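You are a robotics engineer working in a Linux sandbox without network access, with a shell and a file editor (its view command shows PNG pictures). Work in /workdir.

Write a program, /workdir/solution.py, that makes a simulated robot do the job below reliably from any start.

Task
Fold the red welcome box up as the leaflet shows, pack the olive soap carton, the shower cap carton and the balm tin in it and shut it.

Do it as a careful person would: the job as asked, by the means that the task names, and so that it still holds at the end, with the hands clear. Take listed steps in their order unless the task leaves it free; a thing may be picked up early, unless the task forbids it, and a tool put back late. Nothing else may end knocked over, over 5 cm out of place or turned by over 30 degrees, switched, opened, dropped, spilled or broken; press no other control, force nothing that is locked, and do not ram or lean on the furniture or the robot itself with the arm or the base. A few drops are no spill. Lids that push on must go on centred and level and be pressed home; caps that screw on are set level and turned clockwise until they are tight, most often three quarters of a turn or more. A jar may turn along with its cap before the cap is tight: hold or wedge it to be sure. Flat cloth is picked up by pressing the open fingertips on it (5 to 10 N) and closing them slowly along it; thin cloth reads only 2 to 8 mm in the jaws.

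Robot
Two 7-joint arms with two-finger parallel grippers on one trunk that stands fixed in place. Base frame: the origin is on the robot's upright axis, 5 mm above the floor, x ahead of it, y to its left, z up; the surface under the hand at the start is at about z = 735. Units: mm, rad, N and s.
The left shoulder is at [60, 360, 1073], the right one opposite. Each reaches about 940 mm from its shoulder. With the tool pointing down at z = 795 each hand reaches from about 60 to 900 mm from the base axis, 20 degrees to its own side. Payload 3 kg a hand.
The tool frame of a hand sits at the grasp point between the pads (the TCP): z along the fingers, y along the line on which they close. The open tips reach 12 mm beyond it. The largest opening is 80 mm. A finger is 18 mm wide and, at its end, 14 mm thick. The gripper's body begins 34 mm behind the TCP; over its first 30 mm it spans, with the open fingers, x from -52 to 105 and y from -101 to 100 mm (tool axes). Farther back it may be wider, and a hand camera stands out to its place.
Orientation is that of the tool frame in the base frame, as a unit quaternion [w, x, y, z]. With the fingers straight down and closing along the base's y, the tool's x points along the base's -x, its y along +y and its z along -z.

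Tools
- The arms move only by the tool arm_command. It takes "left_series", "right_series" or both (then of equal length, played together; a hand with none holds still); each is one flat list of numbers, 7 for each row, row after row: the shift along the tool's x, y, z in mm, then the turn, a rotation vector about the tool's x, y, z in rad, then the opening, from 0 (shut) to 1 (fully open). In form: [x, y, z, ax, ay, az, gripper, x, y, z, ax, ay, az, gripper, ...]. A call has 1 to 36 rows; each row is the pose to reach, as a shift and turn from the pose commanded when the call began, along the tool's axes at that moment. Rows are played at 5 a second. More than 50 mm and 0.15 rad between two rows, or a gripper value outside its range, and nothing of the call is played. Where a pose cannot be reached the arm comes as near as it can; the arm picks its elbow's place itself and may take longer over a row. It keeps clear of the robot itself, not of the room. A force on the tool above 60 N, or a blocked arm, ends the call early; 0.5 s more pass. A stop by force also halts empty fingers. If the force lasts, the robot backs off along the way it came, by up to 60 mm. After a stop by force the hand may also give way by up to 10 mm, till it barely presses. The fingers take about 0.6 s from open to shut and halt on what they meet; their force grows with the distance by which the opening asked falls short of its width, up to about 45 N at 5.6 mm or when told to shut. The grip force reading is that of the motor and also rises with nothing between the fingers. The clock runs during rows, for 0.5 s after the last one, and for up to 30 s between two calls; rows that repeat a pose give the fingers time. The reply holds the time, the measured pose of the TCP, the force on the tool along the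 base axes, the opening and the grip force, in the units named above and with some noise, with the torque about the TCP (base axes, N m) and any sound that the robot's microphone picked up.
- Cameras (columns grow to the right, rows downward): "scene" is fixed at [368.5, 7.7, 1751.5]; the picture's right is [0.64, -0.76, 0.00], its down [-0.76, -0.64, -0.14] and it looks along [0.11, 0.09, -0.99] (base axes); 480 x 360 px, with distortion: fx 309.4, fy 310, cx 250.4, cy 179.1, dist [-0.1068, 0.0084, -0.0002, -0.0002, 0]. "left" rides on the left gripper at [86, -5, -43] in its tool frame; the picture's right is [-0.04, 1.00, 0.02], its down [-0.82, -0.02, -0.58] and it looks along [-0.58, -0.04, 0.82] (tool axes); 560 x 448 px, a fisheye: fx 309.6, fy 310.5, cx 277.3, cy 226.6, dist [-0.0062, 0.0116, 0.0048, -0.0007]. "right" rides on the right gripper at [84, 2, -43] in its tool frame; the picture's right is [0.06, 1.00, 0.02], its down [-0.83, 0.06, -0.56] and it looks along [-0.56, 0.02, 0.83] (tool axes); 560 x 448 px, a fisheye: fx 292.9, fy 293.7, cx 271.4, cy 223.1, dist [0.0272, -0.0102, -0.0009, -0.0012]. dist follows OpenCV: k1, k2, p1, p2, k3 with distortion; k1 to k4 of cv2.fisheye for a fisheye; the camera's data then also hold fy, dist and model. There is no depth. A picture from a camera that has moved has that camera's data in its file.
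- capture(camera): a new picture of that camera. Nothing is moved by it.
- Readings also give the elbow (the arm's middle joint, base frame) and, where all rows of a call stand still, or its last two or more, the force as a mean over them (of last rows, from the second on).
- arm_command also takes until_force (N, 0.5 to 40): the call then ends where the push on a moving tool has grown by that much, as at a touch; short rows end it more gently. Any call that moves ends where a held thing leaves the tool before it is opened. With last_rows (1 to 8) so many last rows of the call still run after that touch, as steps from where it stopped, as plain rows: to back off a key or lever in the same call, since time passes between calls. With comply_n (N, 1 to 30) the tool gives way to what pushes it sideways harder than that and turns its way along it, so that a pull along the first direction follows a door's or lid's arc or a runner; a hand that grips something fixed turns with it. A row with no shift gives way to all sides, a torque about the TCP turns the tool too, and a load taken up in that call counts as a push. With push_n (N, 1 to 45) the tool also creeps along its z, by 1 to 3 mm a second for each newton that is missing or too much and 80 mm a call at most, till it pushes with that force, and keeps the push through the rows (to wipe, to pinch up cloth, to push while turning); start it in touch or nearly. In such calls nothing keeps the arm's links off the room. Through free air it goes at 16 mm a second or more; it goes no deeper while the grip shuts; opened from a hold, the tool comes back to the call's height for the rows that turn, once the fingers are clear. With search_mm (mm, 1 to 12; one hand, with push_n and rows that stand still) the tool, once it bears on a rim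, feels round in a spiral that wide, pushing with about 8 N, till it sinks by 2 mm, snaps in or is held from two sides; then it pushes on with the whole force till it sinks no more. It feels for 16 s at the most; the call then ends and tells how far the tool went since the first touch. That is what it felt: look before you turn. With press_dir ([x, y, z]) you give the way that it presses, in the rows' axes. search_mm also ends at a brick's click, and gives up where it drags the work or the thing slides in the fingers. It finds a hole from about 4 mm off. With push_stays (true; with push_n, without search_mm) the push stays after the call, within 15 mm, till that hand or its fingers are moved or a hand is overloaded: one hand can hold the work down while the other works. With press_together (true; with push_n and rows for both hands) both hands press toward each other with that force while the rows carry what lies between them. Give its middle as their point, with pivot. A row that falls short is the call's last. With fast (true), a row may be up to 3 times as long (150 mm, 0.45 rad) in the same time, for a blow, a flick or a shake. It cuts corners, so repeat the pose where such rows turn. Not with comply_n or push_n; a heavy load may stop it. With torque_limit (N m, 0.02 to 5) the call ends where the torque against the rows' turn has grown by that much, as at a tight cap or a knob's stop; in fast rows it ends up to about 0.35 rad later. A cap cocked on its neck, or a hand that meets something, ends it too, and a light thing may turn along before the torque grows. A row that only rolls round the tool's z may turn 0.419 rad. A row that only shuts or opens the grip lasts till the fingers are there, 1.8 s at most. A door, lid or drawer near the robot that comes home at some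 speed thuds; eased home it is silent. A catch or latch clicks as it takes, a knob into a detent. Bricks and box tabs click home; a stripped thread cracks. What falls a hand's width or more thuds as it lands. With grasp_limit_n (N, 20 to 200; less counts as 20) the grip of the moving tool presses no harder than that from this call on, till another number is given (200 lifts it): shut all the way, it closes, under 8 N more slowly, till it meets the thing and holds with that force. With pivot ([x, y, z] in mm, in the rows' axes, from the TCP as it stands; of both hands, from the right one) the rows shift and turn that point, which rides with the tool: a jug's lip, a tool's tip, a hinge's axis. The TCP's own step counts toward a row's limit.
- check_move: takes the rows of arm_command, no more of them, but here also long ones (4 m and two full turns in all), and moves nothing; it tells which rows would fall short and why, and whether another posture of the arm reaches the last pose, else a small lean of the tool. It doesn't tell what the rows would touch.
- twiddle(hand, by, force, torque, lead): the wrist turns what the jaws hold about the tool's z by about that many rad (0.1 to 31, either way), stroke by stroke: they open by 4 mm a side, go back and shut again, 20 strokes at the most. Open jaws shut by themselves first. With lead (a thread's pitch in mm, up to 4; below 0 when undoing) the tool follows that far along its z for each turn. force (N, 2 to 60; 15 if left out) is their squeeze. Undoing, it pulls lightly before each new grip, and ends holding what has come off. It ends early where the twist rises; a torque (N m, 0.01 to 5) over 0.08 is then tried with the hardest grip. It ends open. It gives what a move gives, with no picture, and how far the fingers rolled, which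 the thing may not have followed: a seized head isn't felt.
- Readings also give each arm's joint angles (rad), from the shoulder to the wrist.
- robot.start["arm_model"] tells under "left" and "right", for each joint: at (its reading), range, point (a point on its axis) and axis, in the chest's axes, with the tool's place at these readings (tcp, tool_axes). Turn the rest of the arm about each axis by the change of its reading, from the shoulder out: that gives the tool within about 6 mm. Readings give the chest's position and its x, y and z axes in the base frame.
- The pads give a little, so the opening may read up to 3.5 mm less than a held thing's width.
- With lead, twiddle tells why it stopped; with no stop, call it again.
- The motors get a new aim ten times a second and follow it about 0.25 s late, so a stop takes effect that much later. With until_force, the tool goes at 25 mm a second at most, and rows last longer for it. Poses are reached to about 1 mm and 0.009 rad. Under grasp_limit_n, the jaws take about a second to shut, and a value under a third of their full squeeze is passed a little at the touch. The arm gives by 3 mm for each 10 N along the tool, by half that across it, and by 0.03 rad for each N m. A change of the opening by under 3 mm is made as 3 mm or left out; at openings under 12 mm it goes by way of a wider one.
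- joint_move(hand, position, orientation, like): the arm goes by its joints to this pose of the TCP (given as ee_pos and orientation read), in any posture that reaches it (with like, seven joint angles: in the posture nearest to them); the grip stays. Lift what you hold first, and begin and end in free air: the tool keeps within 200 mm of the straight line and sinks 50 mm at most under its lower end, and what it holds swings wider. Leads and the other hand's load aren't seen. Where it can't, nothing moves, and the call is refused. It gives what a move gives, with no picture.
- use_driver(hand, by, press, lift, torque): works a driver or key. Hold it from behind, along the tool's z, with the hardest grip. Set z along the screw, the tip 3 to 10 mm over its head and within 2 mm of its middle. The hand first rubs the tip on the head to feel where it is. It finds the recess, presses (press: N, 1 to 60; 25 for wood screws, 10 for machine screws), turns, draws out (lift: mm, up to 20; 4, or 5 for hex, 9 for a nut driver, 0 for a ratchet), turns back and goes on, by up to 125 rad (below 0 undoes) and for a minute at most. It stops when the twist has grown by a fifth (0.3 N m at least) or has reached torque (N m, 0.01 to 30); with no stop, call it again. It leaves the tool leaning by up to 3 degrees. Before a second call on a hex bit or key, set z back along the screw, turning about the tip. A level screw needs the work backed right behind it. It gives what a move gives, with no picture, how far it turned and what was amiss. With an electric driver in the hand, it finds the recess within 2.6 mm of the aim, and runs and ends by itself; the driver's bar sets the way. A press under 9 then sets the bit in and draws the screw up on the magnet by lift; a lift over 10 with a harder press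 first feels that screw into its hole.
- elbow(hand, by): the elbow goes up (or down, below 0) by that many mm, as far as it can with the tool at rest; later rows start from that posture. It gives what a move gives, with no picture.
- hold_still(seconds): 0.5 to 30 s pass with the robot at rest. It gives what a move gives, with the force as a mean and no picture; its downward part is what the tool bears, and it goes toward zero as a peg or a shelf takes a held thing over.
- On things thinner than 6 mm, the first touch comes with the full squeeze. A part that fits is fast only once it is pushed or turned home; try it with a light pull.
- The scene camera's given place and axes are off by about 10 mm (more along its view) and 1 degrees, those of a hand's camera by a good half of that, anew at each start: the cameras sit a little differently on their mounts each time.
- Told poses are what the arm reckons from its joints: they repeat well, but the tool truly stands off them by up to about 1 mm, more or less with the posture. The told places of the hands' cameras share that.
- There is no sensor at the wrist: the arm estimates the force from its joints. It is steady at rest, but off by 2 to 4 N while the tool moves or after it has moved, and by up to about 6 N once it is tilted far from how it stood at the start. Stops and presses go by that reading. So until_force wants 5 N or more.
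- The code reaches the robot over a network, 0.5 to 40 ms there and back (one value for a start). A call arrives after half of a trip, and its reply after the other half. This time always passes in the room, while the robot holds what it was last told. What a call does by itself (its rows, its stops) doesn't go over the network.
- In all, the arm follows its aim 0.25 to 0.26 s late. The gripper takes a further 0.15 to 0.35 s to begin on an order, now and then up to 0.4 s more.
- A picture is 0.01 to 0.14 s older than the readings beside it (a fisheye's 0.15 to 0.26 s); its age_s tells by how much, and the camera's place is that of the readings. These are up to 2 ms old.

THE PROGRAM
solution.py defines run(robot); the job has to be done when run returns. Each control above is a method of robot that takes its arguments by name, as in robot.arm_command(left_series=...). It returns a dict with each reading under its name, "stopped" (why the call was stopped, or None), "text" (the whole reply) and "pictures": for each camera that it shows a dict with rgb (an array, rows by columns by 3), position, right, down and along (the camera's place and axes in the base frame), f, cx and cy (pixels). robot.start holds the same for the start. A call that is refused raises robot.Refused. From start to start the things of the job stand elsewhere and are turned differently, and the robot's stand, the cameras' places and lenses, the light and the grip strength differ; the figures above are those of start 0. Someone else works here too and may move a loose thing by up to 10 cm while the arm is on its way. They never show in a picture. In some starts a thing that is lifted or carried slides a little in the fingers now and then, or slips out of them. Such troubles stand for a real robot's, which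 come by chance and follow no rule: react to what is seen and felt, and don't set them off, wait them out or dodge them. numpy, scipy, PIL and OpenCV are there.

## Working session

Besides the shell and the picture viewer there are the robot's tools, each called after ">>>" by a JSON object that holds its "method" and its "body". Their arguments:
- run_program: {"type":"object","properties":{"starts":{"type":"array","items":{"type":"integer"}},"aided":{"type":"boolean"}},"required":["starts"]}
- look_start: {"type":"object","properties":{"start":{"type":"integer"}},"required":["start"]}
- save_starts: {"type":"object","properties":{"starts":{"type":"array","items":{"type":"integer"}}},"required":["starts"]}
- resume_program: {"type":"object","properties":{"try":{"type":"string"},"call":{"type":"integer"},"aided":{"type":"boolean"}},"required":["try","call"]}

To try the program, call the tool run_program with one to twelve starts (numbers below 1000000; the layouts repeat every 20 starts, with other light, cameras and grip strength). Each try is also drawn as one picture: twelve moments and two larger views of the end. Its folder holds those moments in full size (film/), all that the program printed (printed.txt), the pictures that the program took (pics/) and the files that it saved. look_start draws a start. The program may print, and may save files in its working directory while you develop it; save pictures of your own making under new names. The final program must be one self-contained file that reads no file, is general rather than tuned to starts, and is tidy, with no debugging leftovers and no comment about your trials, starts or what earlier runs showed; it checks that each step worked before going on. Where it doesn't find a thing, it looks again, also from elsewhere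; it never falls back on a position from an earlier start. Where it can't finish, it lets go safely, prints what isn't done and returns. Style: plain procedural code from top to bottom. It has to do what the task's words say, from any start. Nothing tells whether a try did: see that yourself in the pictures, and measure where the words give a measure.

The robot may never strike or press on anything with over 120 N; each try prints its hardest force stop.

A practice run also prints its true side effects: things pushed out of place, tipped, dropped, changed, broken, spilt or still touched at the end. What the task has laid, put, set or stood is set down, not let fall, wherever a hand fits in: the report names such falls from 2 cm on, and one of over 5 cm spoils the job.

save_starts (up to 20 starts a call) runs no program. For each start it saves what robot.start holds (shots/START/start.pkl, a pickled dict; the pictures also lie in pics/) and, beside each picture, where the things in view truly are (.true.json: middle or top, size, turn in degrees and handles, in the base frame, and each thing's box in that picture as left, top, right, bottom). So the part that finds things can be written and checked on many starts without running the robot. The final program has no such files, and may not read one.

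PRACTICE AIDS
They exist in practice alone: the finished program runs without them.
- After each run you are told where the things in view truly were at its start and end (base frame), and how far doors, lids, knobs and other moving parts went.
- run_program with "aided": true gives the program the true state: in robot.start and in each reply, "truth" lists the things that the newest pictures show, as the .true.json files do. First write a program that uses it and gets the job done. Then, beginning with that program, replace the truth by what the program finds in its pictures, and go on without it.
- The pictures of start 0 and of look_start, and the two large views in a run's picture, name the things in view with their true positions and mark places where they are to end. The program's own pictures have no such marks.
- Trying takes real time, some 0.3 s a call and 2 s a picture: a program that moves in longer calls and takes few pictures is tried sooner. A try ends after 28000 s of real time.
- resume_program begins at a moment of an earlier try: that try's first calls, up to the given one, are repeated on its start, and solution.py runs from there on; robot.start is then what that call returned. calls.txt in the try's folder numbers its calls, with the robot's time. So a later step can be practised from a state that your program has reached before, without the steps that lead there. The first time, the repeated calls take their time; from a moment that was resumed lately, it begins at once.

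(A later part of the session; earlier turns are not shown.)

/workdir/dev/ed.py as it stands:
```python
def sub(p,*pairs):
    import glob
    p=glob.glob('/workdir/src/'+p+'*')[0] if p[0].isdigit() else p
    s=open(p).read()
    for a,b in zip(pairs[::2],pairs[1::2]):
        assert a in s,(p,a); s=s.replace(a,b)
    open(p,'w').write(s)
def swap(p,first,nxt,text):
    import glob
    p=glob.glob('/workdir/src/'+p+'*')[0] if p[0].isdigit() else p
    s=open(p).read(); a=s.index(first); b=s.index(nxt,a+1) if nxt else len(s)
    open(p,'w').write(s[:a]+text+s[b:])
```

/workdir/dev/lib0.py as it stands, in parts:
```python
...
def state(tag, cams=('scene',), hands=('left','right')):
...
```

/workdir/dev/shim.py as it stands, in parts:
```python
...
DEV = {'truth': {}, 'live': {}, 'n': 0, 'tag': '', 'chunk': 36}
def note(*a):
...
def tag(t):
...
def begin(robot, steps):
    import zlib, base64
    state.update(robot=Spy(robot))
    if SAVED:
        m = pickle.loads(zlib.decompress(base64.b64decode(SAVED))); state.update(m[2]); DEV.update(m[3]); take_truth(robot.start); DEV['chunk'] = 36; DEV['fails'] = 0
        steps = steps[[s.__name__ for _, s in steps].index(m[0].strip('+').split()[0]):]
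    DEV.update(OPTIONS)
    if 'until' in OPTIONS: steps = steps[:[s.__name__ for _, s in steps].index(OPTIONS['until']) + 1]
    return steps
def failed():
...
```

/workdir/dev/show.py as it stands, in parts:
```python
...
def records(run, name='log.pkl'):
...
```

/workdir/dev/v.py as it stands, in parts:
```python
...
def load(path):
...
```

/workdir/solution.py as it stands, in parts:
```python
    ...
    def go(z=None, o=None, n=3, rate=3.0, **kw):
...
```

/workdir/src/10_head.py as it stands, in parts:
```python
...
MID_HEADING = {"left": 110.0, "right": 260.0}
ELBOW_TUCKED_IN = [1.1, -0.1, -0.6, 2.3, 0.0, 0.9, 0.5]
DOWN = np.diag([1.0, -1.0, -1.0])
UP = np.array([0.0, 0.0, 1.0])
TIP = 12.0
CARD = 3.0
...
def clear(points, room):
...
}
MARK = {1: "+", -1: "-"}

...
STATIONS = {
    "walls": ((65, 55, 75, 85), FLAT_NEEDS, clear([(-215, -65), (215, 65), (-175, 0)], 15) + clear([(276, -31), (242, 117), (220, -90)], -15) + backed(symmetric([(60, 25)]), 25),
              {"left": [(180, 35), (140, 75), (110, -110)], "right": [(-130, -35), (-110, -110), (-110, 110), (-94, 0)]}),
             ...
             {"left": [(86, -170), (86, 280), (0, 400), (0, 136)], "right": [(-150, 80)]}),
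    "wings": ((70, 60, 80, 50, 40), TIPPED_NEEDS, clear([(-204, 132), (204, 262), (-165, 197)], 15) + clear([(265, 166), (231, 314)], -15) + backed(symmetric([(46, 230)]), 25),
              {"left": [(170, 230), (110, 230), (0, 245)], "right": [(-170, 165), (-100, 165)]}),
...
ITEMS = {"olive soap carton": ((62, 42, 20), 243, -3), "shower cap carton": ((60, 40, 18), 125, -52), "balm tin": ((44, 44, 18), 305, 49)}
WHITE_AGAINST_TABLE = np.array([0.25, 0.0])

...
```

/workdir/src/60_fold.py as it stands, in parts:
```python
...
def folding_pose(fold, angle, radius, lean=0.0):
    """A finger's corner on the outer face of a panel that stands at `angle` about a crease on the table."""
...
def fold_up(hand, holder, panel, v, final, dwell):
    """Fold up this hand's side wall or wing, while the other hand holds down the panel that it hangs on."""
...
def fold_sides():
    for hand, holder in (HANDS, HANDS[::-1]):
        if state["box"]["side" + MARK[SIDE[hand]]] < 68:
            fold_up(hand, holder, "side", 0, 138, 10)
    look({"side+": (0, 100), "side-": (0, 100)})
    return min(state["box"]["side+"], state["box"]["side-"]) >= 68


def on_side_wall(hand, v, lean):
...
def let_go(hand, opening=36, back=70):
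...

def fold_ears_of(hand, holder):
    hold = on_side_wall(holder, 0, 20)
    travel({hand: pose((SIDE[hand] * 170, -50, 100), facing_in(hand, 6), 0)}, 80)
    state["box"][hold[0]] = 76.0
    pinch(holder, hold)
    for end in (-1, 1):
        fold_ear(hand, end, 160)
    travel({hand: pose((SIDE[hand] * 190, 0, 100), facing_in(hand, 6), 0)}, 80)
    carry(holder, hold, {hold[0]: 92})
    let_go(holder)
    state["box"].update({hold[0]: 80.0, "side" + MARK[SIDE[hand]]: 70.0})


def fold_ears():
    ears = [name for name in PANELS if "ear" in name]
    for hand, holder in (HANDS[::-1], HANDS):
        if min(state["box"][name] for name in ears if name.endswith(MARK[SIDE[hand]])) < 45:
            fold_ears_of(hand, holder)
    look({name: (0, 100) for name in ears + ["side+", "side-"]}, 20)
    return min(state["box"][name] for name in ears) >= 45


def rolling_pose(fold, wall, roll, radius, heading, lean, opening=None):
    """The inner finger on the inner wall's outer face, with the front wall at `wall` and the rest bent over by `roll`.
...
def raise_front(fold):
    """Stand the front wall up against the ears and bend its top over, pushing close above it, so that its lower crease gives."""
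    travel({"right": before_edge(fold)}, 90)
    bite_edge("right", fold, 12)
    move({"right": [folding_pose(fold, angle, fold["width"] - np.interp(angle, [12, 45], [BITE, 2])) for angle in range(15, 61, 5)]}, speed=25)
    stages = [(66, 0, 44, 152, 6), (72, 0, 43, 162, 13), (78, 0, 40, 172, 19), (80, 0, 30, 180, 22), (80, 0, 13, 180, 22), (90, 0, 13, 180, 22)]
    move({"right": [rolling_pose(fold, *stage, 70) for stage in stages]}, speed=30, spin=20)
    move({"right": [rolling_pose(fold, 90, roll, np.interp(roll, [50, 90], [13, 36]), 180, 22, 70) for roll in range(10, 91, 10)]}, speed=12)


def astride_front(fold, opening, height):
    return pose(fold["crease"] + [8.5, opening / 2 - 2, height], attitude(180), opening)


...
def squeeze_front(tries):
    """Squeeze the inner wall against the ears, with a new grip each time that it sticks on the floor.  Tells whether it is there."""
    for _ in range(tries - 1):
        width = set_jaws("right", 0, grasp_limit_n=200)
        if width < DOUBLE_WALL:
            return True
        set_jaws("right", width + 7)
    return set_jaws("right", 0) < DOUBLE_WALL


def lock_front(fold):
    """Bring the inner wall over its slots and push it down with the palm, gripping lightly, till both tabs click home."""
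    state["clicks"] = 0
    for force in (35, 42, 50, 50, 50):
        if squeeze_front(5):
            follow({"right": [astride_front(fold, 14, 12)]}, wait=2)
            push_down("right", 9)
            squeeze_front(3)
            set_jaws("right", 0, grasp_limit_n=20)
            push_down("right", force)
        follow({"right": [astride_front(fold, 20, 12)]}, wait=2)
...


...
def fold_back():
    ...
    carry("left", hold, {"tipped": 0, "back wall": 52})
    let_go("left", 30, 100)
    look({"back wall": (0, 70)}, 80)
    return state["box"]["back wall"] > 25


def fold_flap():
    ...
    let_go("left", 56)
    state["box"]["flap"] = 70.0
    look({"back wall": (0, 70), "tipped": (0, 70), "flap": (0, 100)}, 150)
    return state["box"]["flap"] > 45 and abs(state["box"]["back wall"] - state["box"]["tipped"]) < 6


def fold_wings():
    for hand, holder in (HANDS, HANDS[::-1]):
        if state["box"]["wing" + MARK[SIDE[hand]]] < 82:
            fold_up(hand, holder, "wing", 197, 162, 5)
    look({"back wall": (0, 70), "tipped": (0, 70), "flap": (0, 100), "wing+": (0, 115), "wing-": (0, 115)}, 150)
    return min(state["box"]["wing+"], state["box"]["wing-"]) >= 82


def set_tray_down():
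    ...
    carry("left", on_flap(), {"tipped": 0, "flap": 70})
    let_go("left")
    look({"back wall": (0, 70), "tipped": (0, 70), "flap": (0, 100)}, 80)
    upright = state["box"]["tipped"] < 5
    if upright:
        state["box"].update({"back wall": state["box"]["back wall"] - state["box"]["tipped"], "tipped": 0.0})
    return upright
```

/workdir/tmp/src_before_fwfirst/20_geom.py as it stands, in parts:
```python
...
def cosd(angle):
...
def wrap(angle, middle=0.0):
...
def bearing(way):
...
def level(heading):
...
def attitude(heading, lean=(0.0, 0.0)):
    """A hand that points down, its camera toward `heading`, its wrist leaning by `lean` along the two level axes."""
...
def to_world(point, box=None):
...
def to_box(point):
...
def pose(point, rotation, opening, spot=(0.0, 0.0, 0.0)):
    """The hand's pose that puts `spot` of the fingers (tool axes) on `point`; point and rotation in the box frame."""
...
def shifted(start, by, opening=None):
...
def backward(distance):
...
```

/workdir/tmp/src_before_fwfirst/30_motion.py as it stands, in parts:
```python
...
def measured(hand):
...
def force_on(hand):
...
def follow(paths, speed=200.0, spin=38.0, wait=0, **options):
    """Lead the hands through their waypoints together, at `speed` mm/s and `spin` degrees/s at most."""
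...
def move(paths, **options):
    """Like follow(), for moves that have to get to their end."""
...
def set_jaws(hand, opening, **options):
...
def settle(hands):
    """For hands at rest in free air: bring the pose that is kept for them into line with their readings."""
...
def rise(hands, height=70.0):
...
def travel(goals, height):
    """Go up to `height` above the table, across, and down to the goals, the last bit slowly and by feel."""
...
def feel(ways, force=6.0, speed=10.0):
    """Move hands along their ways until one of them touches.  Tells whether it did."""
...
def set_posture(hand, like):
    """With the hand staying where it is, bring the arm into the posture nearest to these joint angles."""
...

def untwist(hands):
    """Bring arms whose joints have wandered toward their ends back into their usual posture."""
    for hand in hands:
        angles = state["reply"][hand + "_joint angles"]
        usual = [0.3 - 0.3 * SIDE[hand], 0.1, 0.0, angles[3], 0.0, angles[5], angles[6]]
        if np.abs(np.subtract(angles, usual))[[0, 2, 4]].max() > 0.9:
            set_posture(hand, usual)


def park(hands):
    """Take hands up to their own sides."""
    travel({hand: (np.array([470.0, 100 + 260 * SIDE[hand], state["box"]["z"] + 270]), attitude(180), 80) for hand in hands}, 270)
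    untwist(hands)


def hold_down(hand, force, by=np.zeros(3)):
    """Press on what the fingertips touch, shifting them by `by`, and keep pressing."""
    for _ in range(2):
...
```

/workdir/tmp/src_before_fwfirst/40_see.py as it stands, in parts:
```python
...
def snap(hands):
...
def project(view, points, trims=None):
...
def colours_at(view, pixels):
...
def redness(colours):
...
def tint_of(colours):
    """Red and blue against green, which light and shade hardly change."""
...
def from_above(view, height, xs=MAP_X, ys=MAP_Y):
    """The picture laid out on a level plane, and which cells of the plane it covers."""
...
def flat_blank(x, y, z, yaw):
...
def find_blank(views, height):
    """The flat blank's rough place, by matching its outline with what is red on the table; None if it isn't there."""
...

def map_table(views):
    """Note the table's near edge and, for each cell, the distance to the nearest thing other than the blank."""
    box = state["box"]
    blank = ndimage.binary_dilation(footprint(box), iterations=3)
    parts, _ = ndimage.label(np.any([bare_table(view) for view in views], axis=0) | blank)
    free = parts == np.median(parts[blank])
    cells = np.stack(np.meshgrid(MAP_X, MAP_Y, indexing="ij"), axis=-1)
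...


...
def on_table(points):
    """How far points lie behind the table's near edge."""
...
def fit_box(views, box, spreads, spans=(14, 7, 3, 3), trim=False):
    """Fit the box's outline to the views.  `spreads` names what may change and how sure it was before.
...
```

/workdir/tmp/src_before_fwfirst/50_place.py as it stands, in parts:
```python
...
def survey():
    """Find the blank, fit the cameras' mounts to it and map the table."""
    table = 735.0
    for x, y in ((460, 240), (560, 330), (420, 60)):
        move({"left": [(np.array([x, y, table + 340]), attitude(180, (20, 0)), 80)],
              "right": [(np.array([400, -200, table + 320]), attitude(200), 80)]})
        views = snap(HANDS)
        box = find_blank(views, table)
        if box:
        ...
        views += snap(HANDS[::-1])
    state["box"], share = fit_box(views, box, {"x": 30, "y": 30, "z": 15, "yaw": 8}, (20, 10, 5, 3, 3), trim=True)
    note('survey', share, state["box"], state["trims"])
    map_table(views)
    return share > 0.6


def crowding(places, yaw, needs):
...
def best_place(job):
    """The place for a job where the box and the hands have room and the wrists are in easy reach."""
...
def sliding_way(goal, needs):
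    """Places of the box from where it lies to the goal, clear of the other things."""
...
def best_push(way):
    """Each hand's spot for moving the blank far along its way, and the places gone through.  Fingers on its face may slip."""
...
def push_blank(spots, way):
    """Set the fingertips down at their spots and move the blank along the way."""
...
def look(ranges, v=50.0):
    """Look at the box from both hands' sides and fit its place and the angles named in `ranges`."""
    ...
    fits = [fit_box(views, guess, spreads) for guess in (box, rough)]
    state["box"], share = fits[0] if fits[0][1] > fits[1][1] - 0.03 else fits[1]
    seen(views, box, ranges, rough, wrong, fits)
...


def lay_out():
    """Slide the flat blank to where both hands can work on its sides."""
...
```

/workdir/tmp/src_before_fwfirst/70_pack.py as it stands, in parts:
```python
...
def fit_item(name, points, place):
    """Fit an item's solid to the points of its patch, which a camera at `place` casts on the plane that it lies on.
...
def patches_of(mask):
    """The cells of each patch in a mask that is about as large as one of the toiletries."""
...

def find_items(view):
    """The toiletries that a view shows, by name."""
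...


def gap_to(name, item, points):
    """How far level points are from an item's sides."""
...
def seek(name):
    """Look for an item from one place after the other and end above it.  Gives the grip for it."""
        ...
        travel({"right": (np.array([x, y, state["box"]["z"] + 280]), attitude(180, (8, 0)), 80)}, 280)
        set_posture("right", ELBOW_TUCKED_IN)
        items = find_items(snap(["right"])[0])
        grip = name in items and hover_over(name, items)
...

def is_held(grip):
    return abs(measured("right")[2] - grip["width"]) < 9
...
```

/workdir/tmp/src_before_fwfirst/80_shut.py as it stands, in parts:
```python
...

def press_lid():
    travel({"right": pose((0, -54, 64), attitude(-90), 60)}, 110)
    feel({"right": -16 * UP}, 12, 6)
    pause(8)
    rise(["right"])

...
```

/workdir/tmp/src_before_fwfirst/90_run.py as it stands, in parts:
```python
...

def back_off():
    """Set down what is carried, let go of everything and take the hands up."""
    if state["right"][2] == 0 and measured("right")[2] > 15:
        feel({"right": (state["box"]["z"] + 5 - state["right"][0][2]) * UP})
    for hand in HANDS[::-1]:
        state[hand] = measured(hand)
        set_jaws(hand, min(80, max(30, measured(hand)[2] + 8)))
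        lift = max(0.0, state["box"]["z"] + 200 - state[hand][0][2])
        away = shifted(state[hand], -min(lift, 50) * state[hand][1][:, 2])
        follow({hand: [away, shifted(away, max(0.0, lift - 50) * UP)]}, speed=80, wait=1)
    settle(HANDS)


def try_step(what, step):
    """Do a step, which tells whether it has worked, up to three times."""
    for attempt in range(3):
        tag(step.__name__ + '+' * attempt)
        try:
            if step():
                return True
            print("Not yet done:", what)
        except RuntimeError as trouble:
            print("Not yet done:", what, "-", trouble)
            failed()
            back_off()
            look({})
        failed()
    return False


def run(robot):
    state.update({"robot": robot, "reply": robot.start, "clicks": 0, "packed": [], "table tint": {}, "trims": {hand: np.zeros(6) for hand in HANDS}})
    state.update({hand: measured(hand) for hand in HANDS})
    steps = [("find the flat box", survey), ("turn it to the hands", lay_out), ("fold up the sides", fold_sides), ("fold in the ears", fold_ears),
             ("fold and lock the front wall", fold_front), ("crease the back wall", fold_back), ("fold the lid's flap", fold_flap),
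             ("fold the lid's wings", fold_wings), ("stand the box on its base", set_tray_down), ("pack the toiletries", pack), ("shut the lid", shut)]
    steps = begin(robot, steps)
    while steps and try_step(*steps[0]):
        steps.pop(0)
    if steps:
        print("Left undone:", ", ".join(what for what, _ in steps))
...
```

```bash
cd /workdir && cat runs/055*/out.txt
```

```text
[749.0]
B 60.1/0.6 60.1/0.3 [753.0] 60.1/0.6
B 60.1/0.9 60.1/1.0 [752.0] 60.1/0.6
A 61.2/0.1 59.2/0.1 59.2/0.0 F4 59.2/0.0 F6 59.2/0.1 F11 59.2/0.1 F20 59.2/0.1 [749.0] 59.2/0.1
A 61.2/0.0 59.2/0.0 59.2/0.0 F4 59.2/0.1 F7 59.2/0.0 F12 59.2/0.1 F17 59.2/0.2 [749.0] 59.2/0.1
A 61.2/0.0 59.2/0.1 59.2/0.0 F3 59.2/0.1 F6 59.2/0.0 F11 59.0/0.1 F17 59.2/0.0 [749.0] 59.0/0.1
A 61.2/0.3 59.2/0.1 59.2/0.1 F4 59.0/0.1 F8 59.0/0.0 F11 59.2/0.1 F19 59.2/0.0 [749.0] 59.2/0.1
A 61.2/0.1 59.2/0.1 59.2/0.1 F2 59.0/0.1 F4 59.2/0.1 F8 59.0/0.0 F14 59.2/0.5 [749.0] 59.2/0.1
A 61.2/0.0 58.1/0.1 58.1/0.0 F3 58.1/0.1 F7 58.1/0.0 F10 58.1/0.1 F17 58.3/0.1 [749.0] 58.1/0.1
A 61.2/0.1 58.1/0.1 58.1/0.5 F2 58.1/0.1 F6 58.1/0.1 F9 58.1/0.0 F16 58.1/0.5 [749.0] 58.1/0.0
A 61.2/0.1 58.1/0.1 58.1/0.1 F3 58.1/0.1 F6 58.1/0.0 F9 58.1/0.0 F15 58.3/0.4 [749.0] 58.1/0.1
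C 62.3/0.0 59.2/0.3 59.2/0.2
C 62.3/0.2 59.2/0.1 59.2/0.0
C 62.3/0.0 59.2/0.1 59.2/0.0
C 62.3/0.2 59.2/0.0 59.2/0.1
C 62.3/0.1 59.2/0.0 59.2/0.4
C 62.3/0.6 59.4/0.2 59.4/0.1
C 62.5/0.1 59.4/0.0 59.4/0.8
C 62.5/0.4 59.6/0.5 59.6/0.6
C 62.5/0.1 59.6/0.2 59.6/0.1
C 62.5/0.4 59.6/0.0 59.6/0.0
C 62.5/0.2 59.6/0.1 59.6/0.8
C 62.6/0.1 59.6/0.3 59.6/0.5
C 62.6/0.3 59.8/0.6 59.8/0.3
C 62.6/0.0 59.8/0.5 59.8/0.3
C 62.6/0.3 59.8/0.0 59.8/0.1
C 62.6/0.2 59.8/0.3 59.8/0.5
C 62.6/0.3 59.8/0.2 59.8/0.6
C 62.6/0.0 58.9/0.0 58.9/0.1
C 62.6/0.3 58.9/0.0 58.9/0.1
C 61.7/0.0 58.9/0.0 58.9/0.7
```

```bash
cd /workdir && cat runs/053_start52/solution.py; ls runs/055_start52/pics | head -4; python3 - <<'E'
import cv2,glob,numpy as np
f=sorted(glob.glob('/workdir/runs/055_start52/pics/*right*.png')); print(len(f))
cv2.imwrite('/workdir/tmp/a.png',np.hstack([cv2.resize(cv2.imread(x)[180:400,150:400],None,fx=1.6,fy=1.6) for x in (f[-11],f[-10],f[-1])]))
E
```

```text
def run(robot):
    def jaw(o, n=3, z=0, **kw):
        r = robot.arm_command(right_series=[0,0,z,0,0,0,o/80]*n, **kw)
        return f"{r['right_gripper_width']}/{r['right_gripper_force']:.0f}" + 'CRACK' * ('crack' in r['text'])
    jaw(77, z=-1, grasp_limit_n=200); jaw(67)
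    for o in (59.3, 58.6, 58, 57.3, 56.6, 55.5):
        print('\n', o, end=': ')
        for _ in range(10):
            s = jaw(o, 4); print(s, end=' ')
            if 'CRACK' in s: return
            jaw(67)
290_right.json
290_right.png
294_right.json
294_right.png
11
```

View /workdir/tmp/a.png

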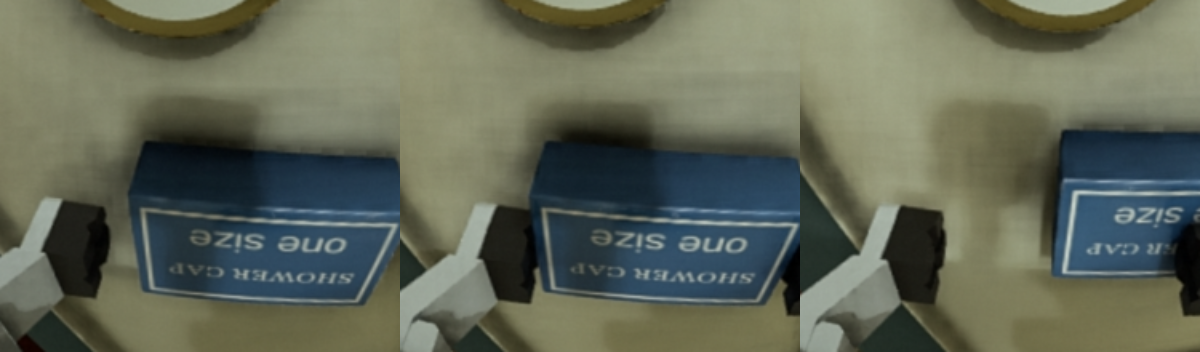

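```bash
cd /workdir && python3 - <<'E'
import cv2,glob,numpy as np,json
f=sorted(glob.glob('/workdir/runs/055_start52/pics/*right*.png'))
for x in f: print(x[-14:], np.round(json.load(open(x[:-4]+'.json'))['position'],1), end='; ')
cv2.imwrite('/workdir/tmp/a.png',np.hstack([cv2.imread(x)[200:400,150:430] for x in f[2:6]]))
E
```

```text
/290_right.png [ 491.3 -134.   818.4]; /294_right.png [ 491.4 -134.4  822.3]; /299_right.png [ 491.3 -134.4  821.9]; /311_right.png [ 492.4 -134.1  825.6]; /324_right.png [ 492.1 -135.   824.9]; /337_right.png [ 492.3 -134.   825.3]; /349_right.png [ 492.  -133.8  825.3]; /361_right.png [ 492.1 -134.1  825.3]; /374_right.png [ 492.2 -134.4  825.4]; /386_right.png [ 492.1 -134.1  825.3]; /399_right.png [ 492.4 -134.1  825.5]; 
```

View /workdir/tmp/a.png

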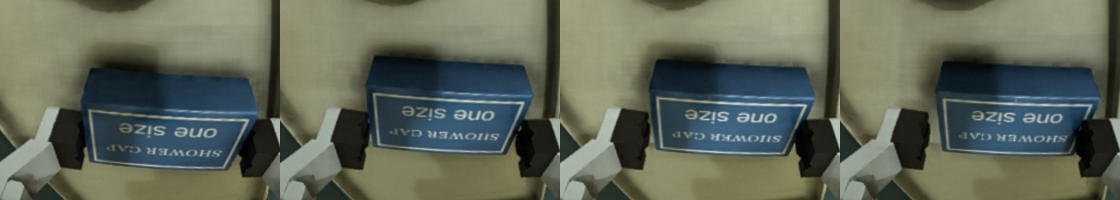

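```bash
cd /workdir && python3 dev/build.py "until='pack'" 047_start52 'pack show' && cat > dev/j1.py <<'E'

def pack():
    out = open('out.txt', 'w', buffering=1); rng = np.random.default_rng(1)
    name = "shower cap carton"
    def where():
        state['robot'].capture(camera='right'); t = DEV['live'][name]; return np.array(t['centre']), t['yaw'], t['tilt'] if 'tilt' in t else 0
    def jaws(o, **kw):
        w = set_jaws('right', o, **kw); r = state['reply']
        if 'crack' in r['text']: print('CRACK', o, w, file=out); raise SystemExit
        return f"{w}/{r['right_gripper_force']}"
    grip = seek(name); z = state['box']['z'] + FLOOR + GRIP_HEIGHT + 1
    for o, far in [(60, 0)] * 6 + [(60, 1)] * 4 + [(59.7, 0)] * 8 + [(59.7, 1)] * 2 + [(59, 0)] * 20:
        c, yaw, _ = where(); heading = (yaw + 90 - 95) % 180 + 95 + rng.uniform(-3, 3)
        low = (np.append(c[:2] + rng.uniform(-2, 2, 2) + [0, -1], z), attitude(heading), 70)
        move({'right': [shifted(state['right'], 20 * UP, 80), shifted(low, 20 * UP, 80)]}, wait=3, grasp_limit_n=200); jaws(70); move({'right': [low]}, speed=20, wait=1)
        a = jaws(64); b = jaws(o)
        up = shifted(low, 12 * UP, o); move({'right': [up]}, speed=20, wait=1); c1 = where()[0] - measured('right')[0]
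        s = ''
        if far and c1[2] > -4:
            hi = shifted(up, 12 * UP); hi2 = (hi[0] + [70, -30, 0], attitude(heading + 60), o)
            move({'right': [hi, hi2, hi, hi2, hi, up]}, speed=120, wait=1); w = where(); s = np.round(w[0] - measured('right')[0]), w[2]
        print(o, a, b, np.round(c1), s, state['reply']['right_gripper_force'], file=out)
        move({'right': [shifted(low, 0.0, o)]}, speed=20, wait=1); jaws(70); move({'right': [shifted(low, 15 * UP)]})
    raise SystemExit
E
cat dev/j1.py >> solution.py
```

```text
resume at call 236
```

>>> {"method": "resume_program", "body": {"try": "047_start52", "call": 236, "aided": true}}

```text
start 52: the program ran to its end; ended at 703 s after 142 calls; force stops 0; side effects: wb cap broken; the hand isn't clear of wb cap; picture: runs/056_start52/film.png
truly, at the start (base frame, mm): red welcome box middle [492.0, 163.0, 746.0], turned 23.0 degrees; olive soap carton middle [653.0, -167.0, 759.0], turned -97.0 degrees; red welcome box inside top [491.0, 165.0, 748.0], turned 23.0 degrees; shower cap carton middle [581.0, -144.0, 758.0], turned -100.0 degrees; balm tin middle [502.0, -152.0, 758.0], turned -158.0 degrees; toiletries tray middle [579.0, -162.0, 751.0], turned 97.0 degrees; red welcome box right side middle [595.0, 207.0, 746.0], turned to -0.0 degrees (shut 90.0, open 0.0); red welcome box right back ear middle [560.0, 291.0, 746.0], turned to 0.0 degrees (shut 90.0, open 0.0); red welcome box back wall middle [456.0, 248.0, 746.0], turned to -0.0 degrees (shut 90.0, open 0.0); red welcome box right front ear middle [631.0, 122.0, 746.0], turned to -0.0 degrees (shut 90.0, open 0.0); red welcome box front wall middle [528.0, 78.0, 746.0], turned to -0.0 degrees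 (shut 90.0, open 0.0); red welcome box wall top middle [539.0, 52.0, 746.0], turned to -0.0 degrees (shut 90.0, open 0.0); red welcome box right lid wing middle [514.0, 370.0, 746.0], turned to 0.0 degrees (shut 90.0, open 0.0); red welcome box left side middle [389.0, 120.0, 746.0], turned to -0.0 degrees (shut 90.0, open 0.0); red welcome box lid middle [422.0, 329.0, 746.0], turned to -0.0 degrees (shut 90.0, open 0.0); red welcome box inner wall middle [550.0, 25.0, 746.0], turned to -0.0 degrees (shut 90.0, open 0.0)
truly, at the end (base frame, mm): red welcome box middle [553.0, 75.0, 746.0], turned 0.0 degrees; olive soap carton middle [550.0, 79.0, 758.0], turned -90.0 degrees; red welcome box inside top [553.0, 77.0, 748.0], turned 0.0 degrees; shower cap carton middle [576.0, -158.0, 758.0], turned -99.0 degrees; balm tin middle [502.0, -152.0, 758.0], turned -158.0 degrees; toiletries tray middle [579.0, -162.0, 751.0], turned 97.0 degrees; red welcome box front wall middle [554.0, 9.0, 772.0], turned to 89.4 degrees (shut 90.0, open 0.0); red welcome box wall top middle [554.0, 12.0, 797.0], turned to 88.8 degrees (shut 90.0, open 0.0); red welcome box right front ear middle [611.0, 12.0, 772.0], turned to 89.6 degrees (shut 90.0, open 0.0); red welcome box inner wall middle [554.0, 16.0, 772.0], turned to 90.3 degrees (shut 90.0, open 0.0); red welcome box left front ear middle [496.0, 12.0, 772.0], turned to 89.6 degrees (shut 90.0, open 0.0); red welcome box lid flap middle [552.0, 274.0, 875.0], turned to 65.6 degrees (shut 90.0, open 0.0); red welcome box left lid wing middle [470.0, 220.0, 833.0], turned to 90.3 degrees (shut 90.0, open 0.0); red welcome box right side middle [640.0, 76.0, 772.0], turned to 90.1 degrees (shut 90.0, open 0.0); red welcome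 box left side middle [466.0, 75.0, 772.0], turned to 89.1 degrees (shut 90.0, open 0.0); red welcome box lid middle [552.0, 230.0, 816.0], turned to -0.2 degrees (shut 90.0, open 0.0)
truly, parts that move: red welcome box right side turns from 90 (shut) to 0 (open) degrees: -0 at the start, -0 to 135.9 on the way, 90.1 at the end; red welcome box right back ear turns from 90 (shut) to 0 (open) degrees: 0 at the start, -2.8 to 153.5 on the way, 86.4 at the end; red welcome box back wall turns from 90 (shut) to 0 (open) degrees: -0 at the start, -0.3 to 90.5 on the way, 38.4 at the end; red welcome box right front ear turns from 90 (shut) to 0 (open) degrees: -0 at the start, -2.9 to 150.3 on the way, 89.6 at the end; red welcome box front wall turns from 90 (shut) to 0 (open) degrees: -0 at the start, -0 to 91.6 on the way, 89.4 at the end; red welcome box wall top turns from 90 (shut) to 0 (open) degrees: -0 at the start, -0 to 98.5 on the way, 88.8 at the end; red welcome box right lid wing turns from 90 (shut) to 0 (open) degrees: 0 at the start, 0 to 153.6 on the way, 90 at the end; red welcome box left side turns from 90 (shut) to 0 (open) degrees: -0 at the start, -0 to 134.4 on the way, 89.1 at the end
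```

```bash
cd /workdir && cat runs/056*/out.txt
```

```text
60 64.1/0.1 60.1/0.8 [-3.  1. -1.]  0.6
60 64.1/0.0 60.3/0.9 [ 0.  0. -1.]  1.0
60 64.1/0.1 60.1/1.0 [-0.  0. -1.]  0.9
60 64.1/0.0 60.3/1.3 [-2.  1. -1.]  0.9
60 64.1/0.1 60.1/0.8 [-1.  0. -0.]  1.1
60 64.1/0.0 59.9/0.4 [-1.  0. -0.]  0.4
60 64.1/0.1 60.1/0.9 [-0. -0. -1.] (array([-0.,  1., -1.]), 0) 0.1
60 64.1/0.1 60.1/1.1 [-1.  1. -0.] (array([-1.,  1., -1.]), 0) 1.2
60 64.1/0.0 60.1/1.1 [-1.  1. -1.] (array([-1., -0., -0.]), 0) 1.4
60 64.1/0.0 60.1/0.2 [ 1. -0. -1.] (array([ 1.,  0., -0.]), 0) 0.7
59.7 64.1/0.1 59.9/0.1 [ 1. -0. -1.]  0.1
CRACK 59.7 59.9
```

```bash
cd /workdir && head -14 dev/geo.py | cut -c1-220; for s in 49 52 55 56; do python3 dev/show.py 047_start$s fold_front | cut -c1-170 | sed -n '10,14p'; echo; done
```

```text
import mujoco
def bx(x, y, h): return [(a, b, -c) for a in x for b in y for c in h]
def cyl(r, hs): return [(r * np.cos(t), r * np.sin(t), -h) for t in np.arange(12) * np.pi / 6 for h in hs]
PARTS = {'body': bx((-20, 20), (-102, 102), (46,)) + bx((-22, 22), (-102, 102), (115,)) + bx((-31, 31), (-35, 35), (100, 138)) + bx((-18, 18), (-90, 90), (138,)),
         'block': bx((-52, -30), (-18, 18), (62, 100)), 'cam': bx((75, 112), (-20, 20), (45, 85)), 'rod': bx((30,), (-8, 8), (98, 112)) + bx((90,), (-8, 8), (70, 85)),
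         'l7': cyl(44, (112, 165)), 'l6': cyl(47, (165, 275)),
         'f+': bx((-9, 9), (0, 14), (0,)) + bx((-10, 10), (0, 26), (46,)), 'f-': bx((-9, 9), (0, -14), (0,)) + bx((-10, 10), (0, -26), (46,))}
SH = {f'{h[0].upper()}.{k}': v for h in HANDS for k, v in PARTS.items()}
SH.update({ABBR.get(k, k): [(u, v, z) for u, v in p[3] for z in (-1.5, 1.5)] for k, p in PANELS.items()})
SH['table'] = bx((-900, 900), (-900, 900), (0, 100))
NAMES = list(SH)
xml = '<mujoco><asset>' + ''.join(f'<mesh name="m{i}" vertex="{" ".join(str(x / 1000) for p in v for x in p)}"/>' for i, v in enumerate(SH.values())) + '</asset><worldbody>' + ''.join(f'<body mocap="true"><geom type="mes
GM = mujoco.MjModel.from_xml_string(xml); GD = mujoco.MjData(GM)
def put(n, R, p):
123 t264 R(-0.5,-226.8,0.8)F(2,0,0) STOP 
124 t266 R(-0.0,-214.5,0.5)F(-1,-5,0) box(-1,3,0,0)
125 t270 R(0.3,-210.3,21.7)F(-1,-6,-1)w69.4 box(-1,4,0,0) FW7 WT5 IW5
126 t274 R(-0.9,-160.6,93.4)F(0,-2,-1)w69.8 box(-2,1,0,0) FE+87 FW52 WT10 IW9
127 t278 R(28.9,-108.7,55.2)F(2,-3,0) box(-2,2,0,0) FE+90 FE-90 FW90 WT4 IW4

112 t234 R(0.6,-226.5,-1.0)F(1,0,2) STOP 
113 t236 R(0.5,-215.4,-0.8)F(-1,-8,1)w68.9 box(0,3,0,0)
114 t239 R(-0.2,-211.7,19.5)F(1,-8,1) box(0,4,0,0) FW7 WT5 IW4
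115 t243 R(-0.1,-162.3,91.0)F(0,-3,1) box(-1,2,0,0) FE+87 FW50 WT11 IW10
116 t248 R(28.4,-110.4,52.7)F(3,-2,3)w69.5 box(-2,2,-1,0) FE+90 FE-90 FW90 WT4 IW4

112 t238 R(-1.0,-227.2,0.0)F(0,0,0) STOP 
113 t240 R(-1.5,-215.2,0.0)F(-2,-4,0) box(0,4,0,0)
114 t243 l(87.0,36.1,29.5)F(0,7,-1) R(-1.1,-211.4,21.2)F(0,-6,0)w69.3 box(0,5,0,0) FW7 WT5 IW5
115 t247 R(-1.0,-162.1,92.6)F(-2,-2,-1)w69.6 box(0,2,0,0) FE+87 FW51 WT10 IW10
116 t252 R(28.8,-109.6,54.8)F(2,-1,0) box(0,3,0,0) FE+90 FE-90 FW90 WT5 IW4

112 t235 R(-0.0,-226.2,0.1)F(-1,1,1) STOP 
113 t237 R(0.8,-213.6,-0.0)F(0,-6,1)w69.3 box(1,5,0,0)
114 t240 R(-0.4,-208.7,20.6)F(0,-5,-1) box(1,7,0,0) FW7 WT5 IW5
115 t245 R(-0.6,-160.4,92.9)F(0,-3,2)w69.6 box(0,3,0,0) FE+87 FW52 WT10 IW9
116 t249 R(28.2,-108.3,54.8)F(0,-3,1) box(-1,3,0,0) FE+90 FE-90 FW90 WT5 IW4
```

```bash
cd /workdir && cp -r src tmp/src_054 && python3 - <<'E'
import sys; sys.path.insert(0,'dev')
from ed import *
sub('10', 'ELBOW_TUCKED_IN = [1.1, -0.1, -0.6, 2.3, 0.0, 0.9, 0.5]\n',
 'PARKED = {"left": (470.0, 360.0), "right": (360.0, -215.0)}\nELBOW_TUCK = {"left": 0.0, "right": 0.5}\n',
 'clear([(-215, -65), (215, 65), (-175, 0)], 15)', 'clear([(-211, -76), (211, 76), (-168, 0)], 24)',
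 'clear([(-204, 132), (204, 262), (-165, 197)], 15)', 'clear([(-200, 121), (200, 273), (-158, 197)], 24)',
 'WHITE_AGAINST_TABLE', 'FRAIL = "shower cap carton"\nWHITE_AGAINST_TABLE')
swap('30', 'def untwist', 'def hold_down', '''def untwist(hands):
    """Bring arms whose joints have wandered back into their usual posture, which keeps the right elbow in, off the room's walls."""
    for hand in hands:
        angles = state["reply"][hand + "_joint angles"]
        swing = np.radians(bearing(state[hand][0][:2] - SHOULDER[hand]))
        usual = [float(swing) + ELBOW_TUCK[hand], 0.1, -ELBOW_TUCK[hand], angles[3], 0.0, angles[5], angles[6]]
        if np.abs(np.subtract(angles, usual))[[0, 2, 4]].max() > 0.4:
            set_posture(hand, usual)


def park(hands):
    """Take hands up to their own sides."""
    travel({hand: (np.append(PARKED[hand], state["box"]["z"] + 270), attitude(180), 80) for hand in hands}, 270)
    untwist(hands)


''')
swap('60', '    move({"right": [folding_pose(fold, angle, fold["width"] - np.interp', 'def astride_front', '''    stages = [(18, 45, 145, 6), (25, 44.5, 145, 14), (32, 43.5, 145, 22), (42, 41, 150, 22), (54, 38, 160, 22), (64, 36, 170, 22),
              (74, 30, 180, 22), (80, 13, 180, 22), (90, 13, 180, 22)]
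    move({"right": [rolling_pose(fold, wall, 0, radius, heading, lean, 70) for wall, radius, heading, lean in stages]}, speed=25, spin=15)
    move({"right": [rolling_pose(fold, 90, roll, np.interp(roll, [50, 90], [13, 36]), 180, 22, 70) for roll in range(10, 91, 10)]}, speed=12)
    if (force_on("left") - force_on("right")) @ backward(1) < 10:
        raise RuntimeError("the front wall has slipped off the finger")


''')
E
python3 - <<'E'
import sys; sys.path.insert(0,'/workdir/dev')
from show import *
for s in (40,43,44,49,52,55,56):
    o=[]
    for r in records(f'047_start{s}'):
        if r['tag'].startswith('fold_front') and 'right_ee_pos' in r:
            state['reply']=r; state['box']=r['box']; p=to_box(measured('right')[0])
            if -80<p[1]<-60 and 40<p[2]<50: o.append(round((force_on('left')-force_on('right'))@backward(1)))
    print(s,o)
E
```

```text
40 [-3]
43 [-1, 15]
44 [30]
49 [26]
52 [34]
55 [30]
56 [12]
```

```bash
cd /workdir && python3 - <<'E'
import sys; sys.path.insert(0,'dev')
from ed import *
sub('60', '''    if (force_on("left") - force_on("right")) @ backward(1) < 10:
        raise RuntimeError("the front wall has slipped off the finger")
''', '',
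'''        width = set_jaws("right", 0, grasp_limit_n=200)
        if width < DOUBLE_WALL:''', '''        width = set_jaws("right", 0, grasp_limit_n=200)
        if width < 1.5 * CARD:
            raise RuntimeError("the front wall is not in the jaws")
        if width < DOUBLE_WALL:''')
E
cat > dev/q1.py <<'E'
import sys,glob; sys.path.insert(0,'/workdir/dev')
from show import records
exec(''.join(open(f).read() for f in sorted(glob.glob('/workdir/src/*.py'))) + open('/workdir/dev/shim.py').read())
rows=[]
for run in ('047_start56','039_start6'):
    m=[m for m in records(run,'marks.pkl') if m[0]=='shut'][0]; state.update(m[2])
    L=[l for l in records(run,'looks.pkl') if l[0].startswith('pack')][-1]
    rows.append(np.hstack([v['rgb'][...,::-1] for v in L[1]]))
cv2.imwrite('/workdir/tmp/a.png',np.vstack(rows))
E
python3 dev/q1.py
```

```text
(no output)
```

View /workdir/tmp/a.png

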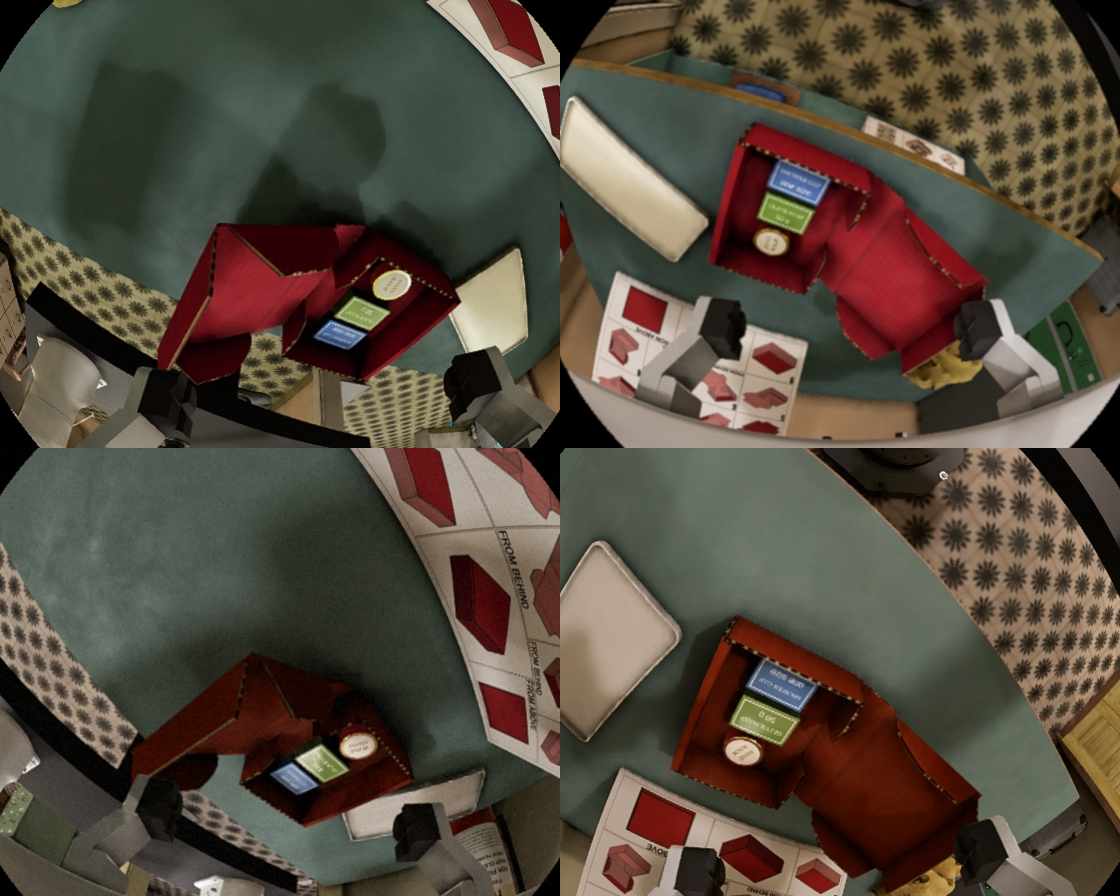

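```bash
cd /workdir && python3 - <<'E'
import sys; sys.path.insert(0,'dev')
from ed import *
# ---- packing
swap('70', 'def find_items', 'def gap_to', '''def showing(name, colours):
    """How strongly colours seen by the right hand's camera show an item's hue; 0 where they have another."""
    tint = tint_of(cv2.GaussianBlur(colours, (0, 0), 0.7)) - state["table tint"]["right"] - WHITE_AGAINST_TABLE
    strength = tint @ level(ITEMS[name][1])[:2]
    return strength * ((tint[..., 0] < 0.55) & (strength > cosd(33) * np.linalg.norm(tint, axis=-1)))


def find_items(view):
    """The toiletries that a view shows, by name."""
    place = eye(view)[0] - UP * (state["box"]["z"] + FLOOR)
    steps = np.arange(-1.6 * place[2], 1.6 * place[2])
    colours, seen = from_above(view, state["box"]["z"] + FLOOR, place[0] + steps, place[1] + steps)
    found = {}
    for name in ITEMS:
        strength = seen * showing(name, colours)
        patches = [place[:2] + steps[cells] for least in (0.14, 0.22, 0.32) for cells in patches_of(strength > least)]
        fits = [fit_item(name, points, place) for points in patches if on_table(points.mean(axis=0)) > 0]
        item, misfit = min(fits, key=lambda fit: fit[1], default=(None, np.inf))
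        note('item', name[:4], round(misfit, 1), item and np.round([*item['place'], item['yaw'], *item['size']], 1).tolist())
        if misfit < 24:
            found[name] = item
    return found


''')
sub('70', '''        set_posture("right", ELBOW_TUCKED_IN)
''', '''        untwist(["right"])
''')
swap('70', 'def is_held', None, '''def carton_in_hand():
    """The middle of what the right hand's camera shows of the frail carton, from the fingertips in the tool's axes."""
    view = snap(["right"])[0]
    tip, rotation, _ = measured("right")
    cells = np.mgrid[-45:46, -45:46, -5:-4].T[0]
    shown = showing(FRAIL, colours_at(view, project(view, tip + cells @ rotation.T))) > 0.2
    note('inhand', shown.sum(), cells[shown].mean(axis=0).round(1) if shown.any() else 0, measured("right")[2], state['reply']['right_gripper_force'])
    return cells[shown].mean(axis=0) if shown.sum() > 400 else np.full(3, np.inf)


def lift_by(height):
    move({"right": [shifted(state["right"], height * UP)]}, speed=25, wait=1)


def grip_lightly(width):
    """Lift the frail carton a little, with the widest opening that holds it: the jaws' least squeeze can crush it."""
    opening = min(ITEMS[FRAIL][0], key=lambda side: abs(side - width)) + 2.3
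    for _ in range(5):
        before = carton_in_hand()
        if np.linalg.norm(before[:2]) > 18:
            break
        set_jaws("right", opening + 6, grasp_limit_n=200)
        opening = set_jaws("right", opening) - 0.8
        lift_by(12)
        if abs(carton_in_hand()[0] - before[0]) < 4:
            return True
        lift_by(-12)
    return False


def grip_firmly(width):
    """Lift a solid item a little.  Tells whether it is in the jaws."""
    if abs(set_jaws("right", 0, grasp_limit_n=20) - width) > 9:
        return False
    lift_by(12)
    return measured("right")[2] > 10


def pick_up(name, grip):
    low = (np.append(grip["place"], state["box"]["z"] + FLOOR + GRIP_HEIGHT), attitude(grip["heading"]), grip["opening"])
    move({"right": [shifted(low, 80 * UP), shifted(low, 50 * UP)]}, wait=2)
    if follow({"right": [shifted(low, 18 * UP)]}, speed=25, until_force=8) != "done" or feel({"right": -18 * UP}):
        lift_by(1.5)
    grip["height"] = measured("right")[0][2] - state["box"]["z"]
    note('pick', {k: np.round(v, 1).tolist() for k, v in grip.items() if k != 'lengthwise'})
    state["carrying"] = grip["height"] < FLOOR + GRIP_HEIGHT + 5 and (grip_lightly if name == FRAIL else grip_firmly)(grip["width"])
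    if not state["carrying"]:
        set_jaws("right", grip["opening"])
    move({"right": [shifted(low, 64 * UP, state["right"][2])]}, speed=80, wait=1)
    return state["carrying"]


def set_down(name, grip):
    """Carry the held item over its place in the box, lower it till it stands and let it go."""
    low = pose((ITEMS[name][2], 2 + 5 * (grip["width"] > 63), grip["height"]), attitude(180 if grip["lengthwise"] else 270), state["right"][2])
    move({"right": [shifted(low, 64 * UP)]}, speed=120, wait=2)
    settle(["right"])
    if follow({"right": [shifted(low, 26 * UP)]}, speed=25, until_force=7) == "done":
        feel({"right": -(27 if name == FRAIL else 30) * UP}, speed=8)
    note('down', to_box(measured("right")[0]), measured("right")[2])
    set_jaws("right", min(80, measured("right")[2] + 8))
    state["carrying"] = False
    rise(["right"], 100)


def lies_in_place(name):
    """Whether the newest look at the box shows something lighter than its red floor at the item's place."""
    size, _, u = ITEMS[name]
    top = to_world(np.mgrid[-12:13:4, -12:17:4, :1].T[0] + [u, 0, FLOOR + size[2]])
    colours = np.array([colours_at(view, project(view, top)) for view in state["views"]])
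    note('lies', name[:4], np.mean((redness(colours) < 0.25) & (colours[..., 1] > 20), axis=(1, 2)).round(2))
    return np.mean((redness(colours) < 0.25) & (colours[..., 1] > 20)) > 0.55


def all_are_packed():
    look({"back wall": (0, 70)}, 80)
    state["packed"] = [name for name in state["packed"] if lies_in_place(name)]
    return len(state["packed"]) == len(ITEMS)


def pack():
    """Pack the items in their order; one that a neighbour leaves no room to grip waits till the others are in."""
    put_off = []
    for _ in range(7):
        waiting = sorted((name for name in ITEMS if name not in state["packed"]), key=put_off.count)
        tag('pack ' + waiting[0][:4])
        park(HANDS)
        grip = seek(waiting[0])
        if grip["room"] < 1 and waiting[0] not in put_off:
            put_off.append(waiting[0])
        elif pick_up(waiting[0], grip):
            set_down(waiting[0], grip)
            state["packed"].append(waiting[0])
            if len(waiting) == 1 or all_are_packed():
                break


''')
sub('50', '    views = snap(HANDS)\n    rough', '    views = state["views"] = snap(HANDS)\n    rough',
 '''    state["box"], share = fit_box(views, box, {"x": 30''', '''    state["box"], state["share"] = fit_box(views, box, {"x": 30''',
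 "note('survey', share,", "note('survey', state['share'],",
 '''    map_table(views)
    return share > 0.6
''', '''    map_table(views)


def blank_is_known():
    return state["share"] > 0.6
''',
 '''    state["box"], share = fits[0]''', '''    state["box"], state["share"] = fits[0]''', '''fits)
    return share
''', '''fits)
''')
swap('50', 'def lay_out', None, '''def lies_ready():
    box, goal = state["box"], best_place("walls")
    return abs(goal["yaw"] - box["yaw"]) < 5 and np.hypot(goal["x"] - box["x"], goal["y"] - box["y"]) < 15


def lay_out():
    """Slide the flat blank to where both hands can work on its sides."""
    for _ in range(10):
        look({})
        if lies_ready():
            break
        push_blank(*best_push(sliding_way(best_place("walls"), FLAT_NEEDS)))


''')
sub('60', '''            fold_up(hand, holder, "side", 0, 138, 10)
''', '''            fold_up(hand, holder, "side", 0, 138, 10)


def sides_stand():
''', '''    ears = [name for name in PANELS if "ear" in name]
''', '', '''            fold_ears_of(hand, holder)
''', '''            fold_ears_of(hand, holder)


def ears_are_in():
''', 'in ears', 'in EARS',
'''    lock_front(fold)
    look({"front wall": (0, 90)}, 20)
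    return state["clicks"] > 0 and state["box"]["front wall"] > 80
''', '''    lock_front(fold)


def front_is_locked():
    look({name: (0, 90) for name in (["front wall"] if state["clicks"] else ["front wall", "wall top", "inner wall", "side+", "side-"])}, 20)
    return state["clicks"] > 0 and state["box"]["front wall"] > 80
''', '''    let_go("left", 30, 100)
''', '''    let_go("left", 30, 100)


def back_is_creased():
''', '''    state["box"]["flap"] = 70.0
''', '''    state["box"]["flap"] = 70.0


def is_turned_for(job):
    return min(abs(wrap(state["box"]["yaw"] - yaw)) for yaw in STATIONS[job][0]) < 15


def flap_is_bent():
''', '''state["box"]["tipped"]) < 6
''', '''state["box"]["tipped"]) < 6 and is_turned_for("wings")
''', '''            fold_up(hand, holder, "wing", 197, 162, 5)
''', '''            fold_up(hand, holder, "wing", 197, 162, 5)


def wings_stand():
''', '''    let_go("left")
    look''', '''    let_go("left")


def stands_on_base():
    look''', '    return upright', '    return upright and is_turned_for("lid")\n\n')
sub('10', 'MARK = {', 'EARS = [name for name in PANELS if "ear" in name]\nMARK = {')
sub('80', '''    press_lid()
    look''', '''    press_lid()


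def is_shut():
    look''')
swap('90', 'def back_off', None, '''def back_off():
    """Set down what is carried, let go of everything and take the hands up."""
    if state["carrying"]:
        feel({"right": (state["box"]["z"] + 5 - state["right"][0][2]) * UP})
        state["carrying"] = False
    for hand in HANDS[::-1]:
        state[hand] = measured(hand)
        set_jaws(hand, min(80, max(30, measured(hand)[2] + 8)))
        lift = max(0.0, state["box"]["z"] + 200 - state[hand][0][2])
        away = shifted(state[hand], -min(lift, 50) * state[hand][1][:, 2])
        follow({hand: [away, shifted(away, max(0.0, lift - 50) * UP)]}, speed=80, wait=1)
    settle(HANDS)


def guarded(what, action):
    """Give what the action gives; if it runs into trouble, tell of it and back off."""
    try:
        return action()
    except (RuntimeError, state["robot"].Refused) as trouble:
        print("Trouble when trying to", what + ":", trouble)
        failed()
        back_off()
        return False


def try_step(what, action, has_worked):
    """Do a step, up to three times, till it has worked."""
    for attempt in range(3):
        tag(action.__name__ + '+' * attempt)
        guarded(what, action)
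        if guarded(what, has_worked):
            return True
        print("Not yet done:", what)
        failed()
    return False


def run(robot):
    state.update({"robot": robot, "reply": robot.start, "box": flat_blank(0.0, 0.0, TABLE, 0.0), "share": 0.0, "clicks": 0, "carrying": False,
                  "packed": [], "table tint": {}, "trims": {hand: np.zeros(6) for hand in HANDS}})
    state.update({hand: measured(hand) for hand in HANDS})
    steps = [("find the flat box", survey, blank_is_known),
             ("turn it to the hands", lay_out, lies_ready),
             ("fold up the sides", fold_sides, sides_stand),
             ("fold in the ears", fold_ears, ears_are_in),
             ("fold and lock the front wall", fold_front, front_is_locked),
             ("crease the back wall", fold_back, back_is_creased),
             ("fold the lid's flap", fold_flap, flap_is_bent),
             ("fold the lid's wings", fold_wings, wings_stand),
             ("stand the box on its base", set_tray_down, stands_on_base),
             ("pack the toiletries", pack, all_are_packed),
             ("shut the lid", shut, is_shut)]
    steps = begin(robot, steps)
    while steps and try_step(*steps[0]):
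        steps.pop(0)
    if steps:
        print("Left undone:", ", ".join(step[0] for step in steps))
    tag('end')
''')
sub('10', 'TIP = 12.0', 'TABLE = 735.0\nTIP = 12.0')
sub('50', '    table = 735.0\n', '', 'table + 340', 'TABLE + 340', 'table + 320', 'TABLE + 320', 'find_blank(views, table)', 'find_blank(views, TABLE)')
sub('dev/shim.py', '[s.__name__ for _, s in steps]', '[s[1].__name__ for s in steps]')
E
tail -c 200 src/60_fold.py | cat -A | tail -5; head -c 100 src/80_shut.py | cat -A | head -4; python3 dev/build.py "tolerate=3"; python3 -m pyflakes solution.py 2>/dev/null | head
```

```text
    if upright:$
        state["box"].update({"back wall": state["box"]["back wall"] - state["box"]["tipped"], "tipped": 0.0})$
    return upright and is_turned_for("lid")$
$
$
$
$
# ---------------------------------------------------------------- shutting$
$
```

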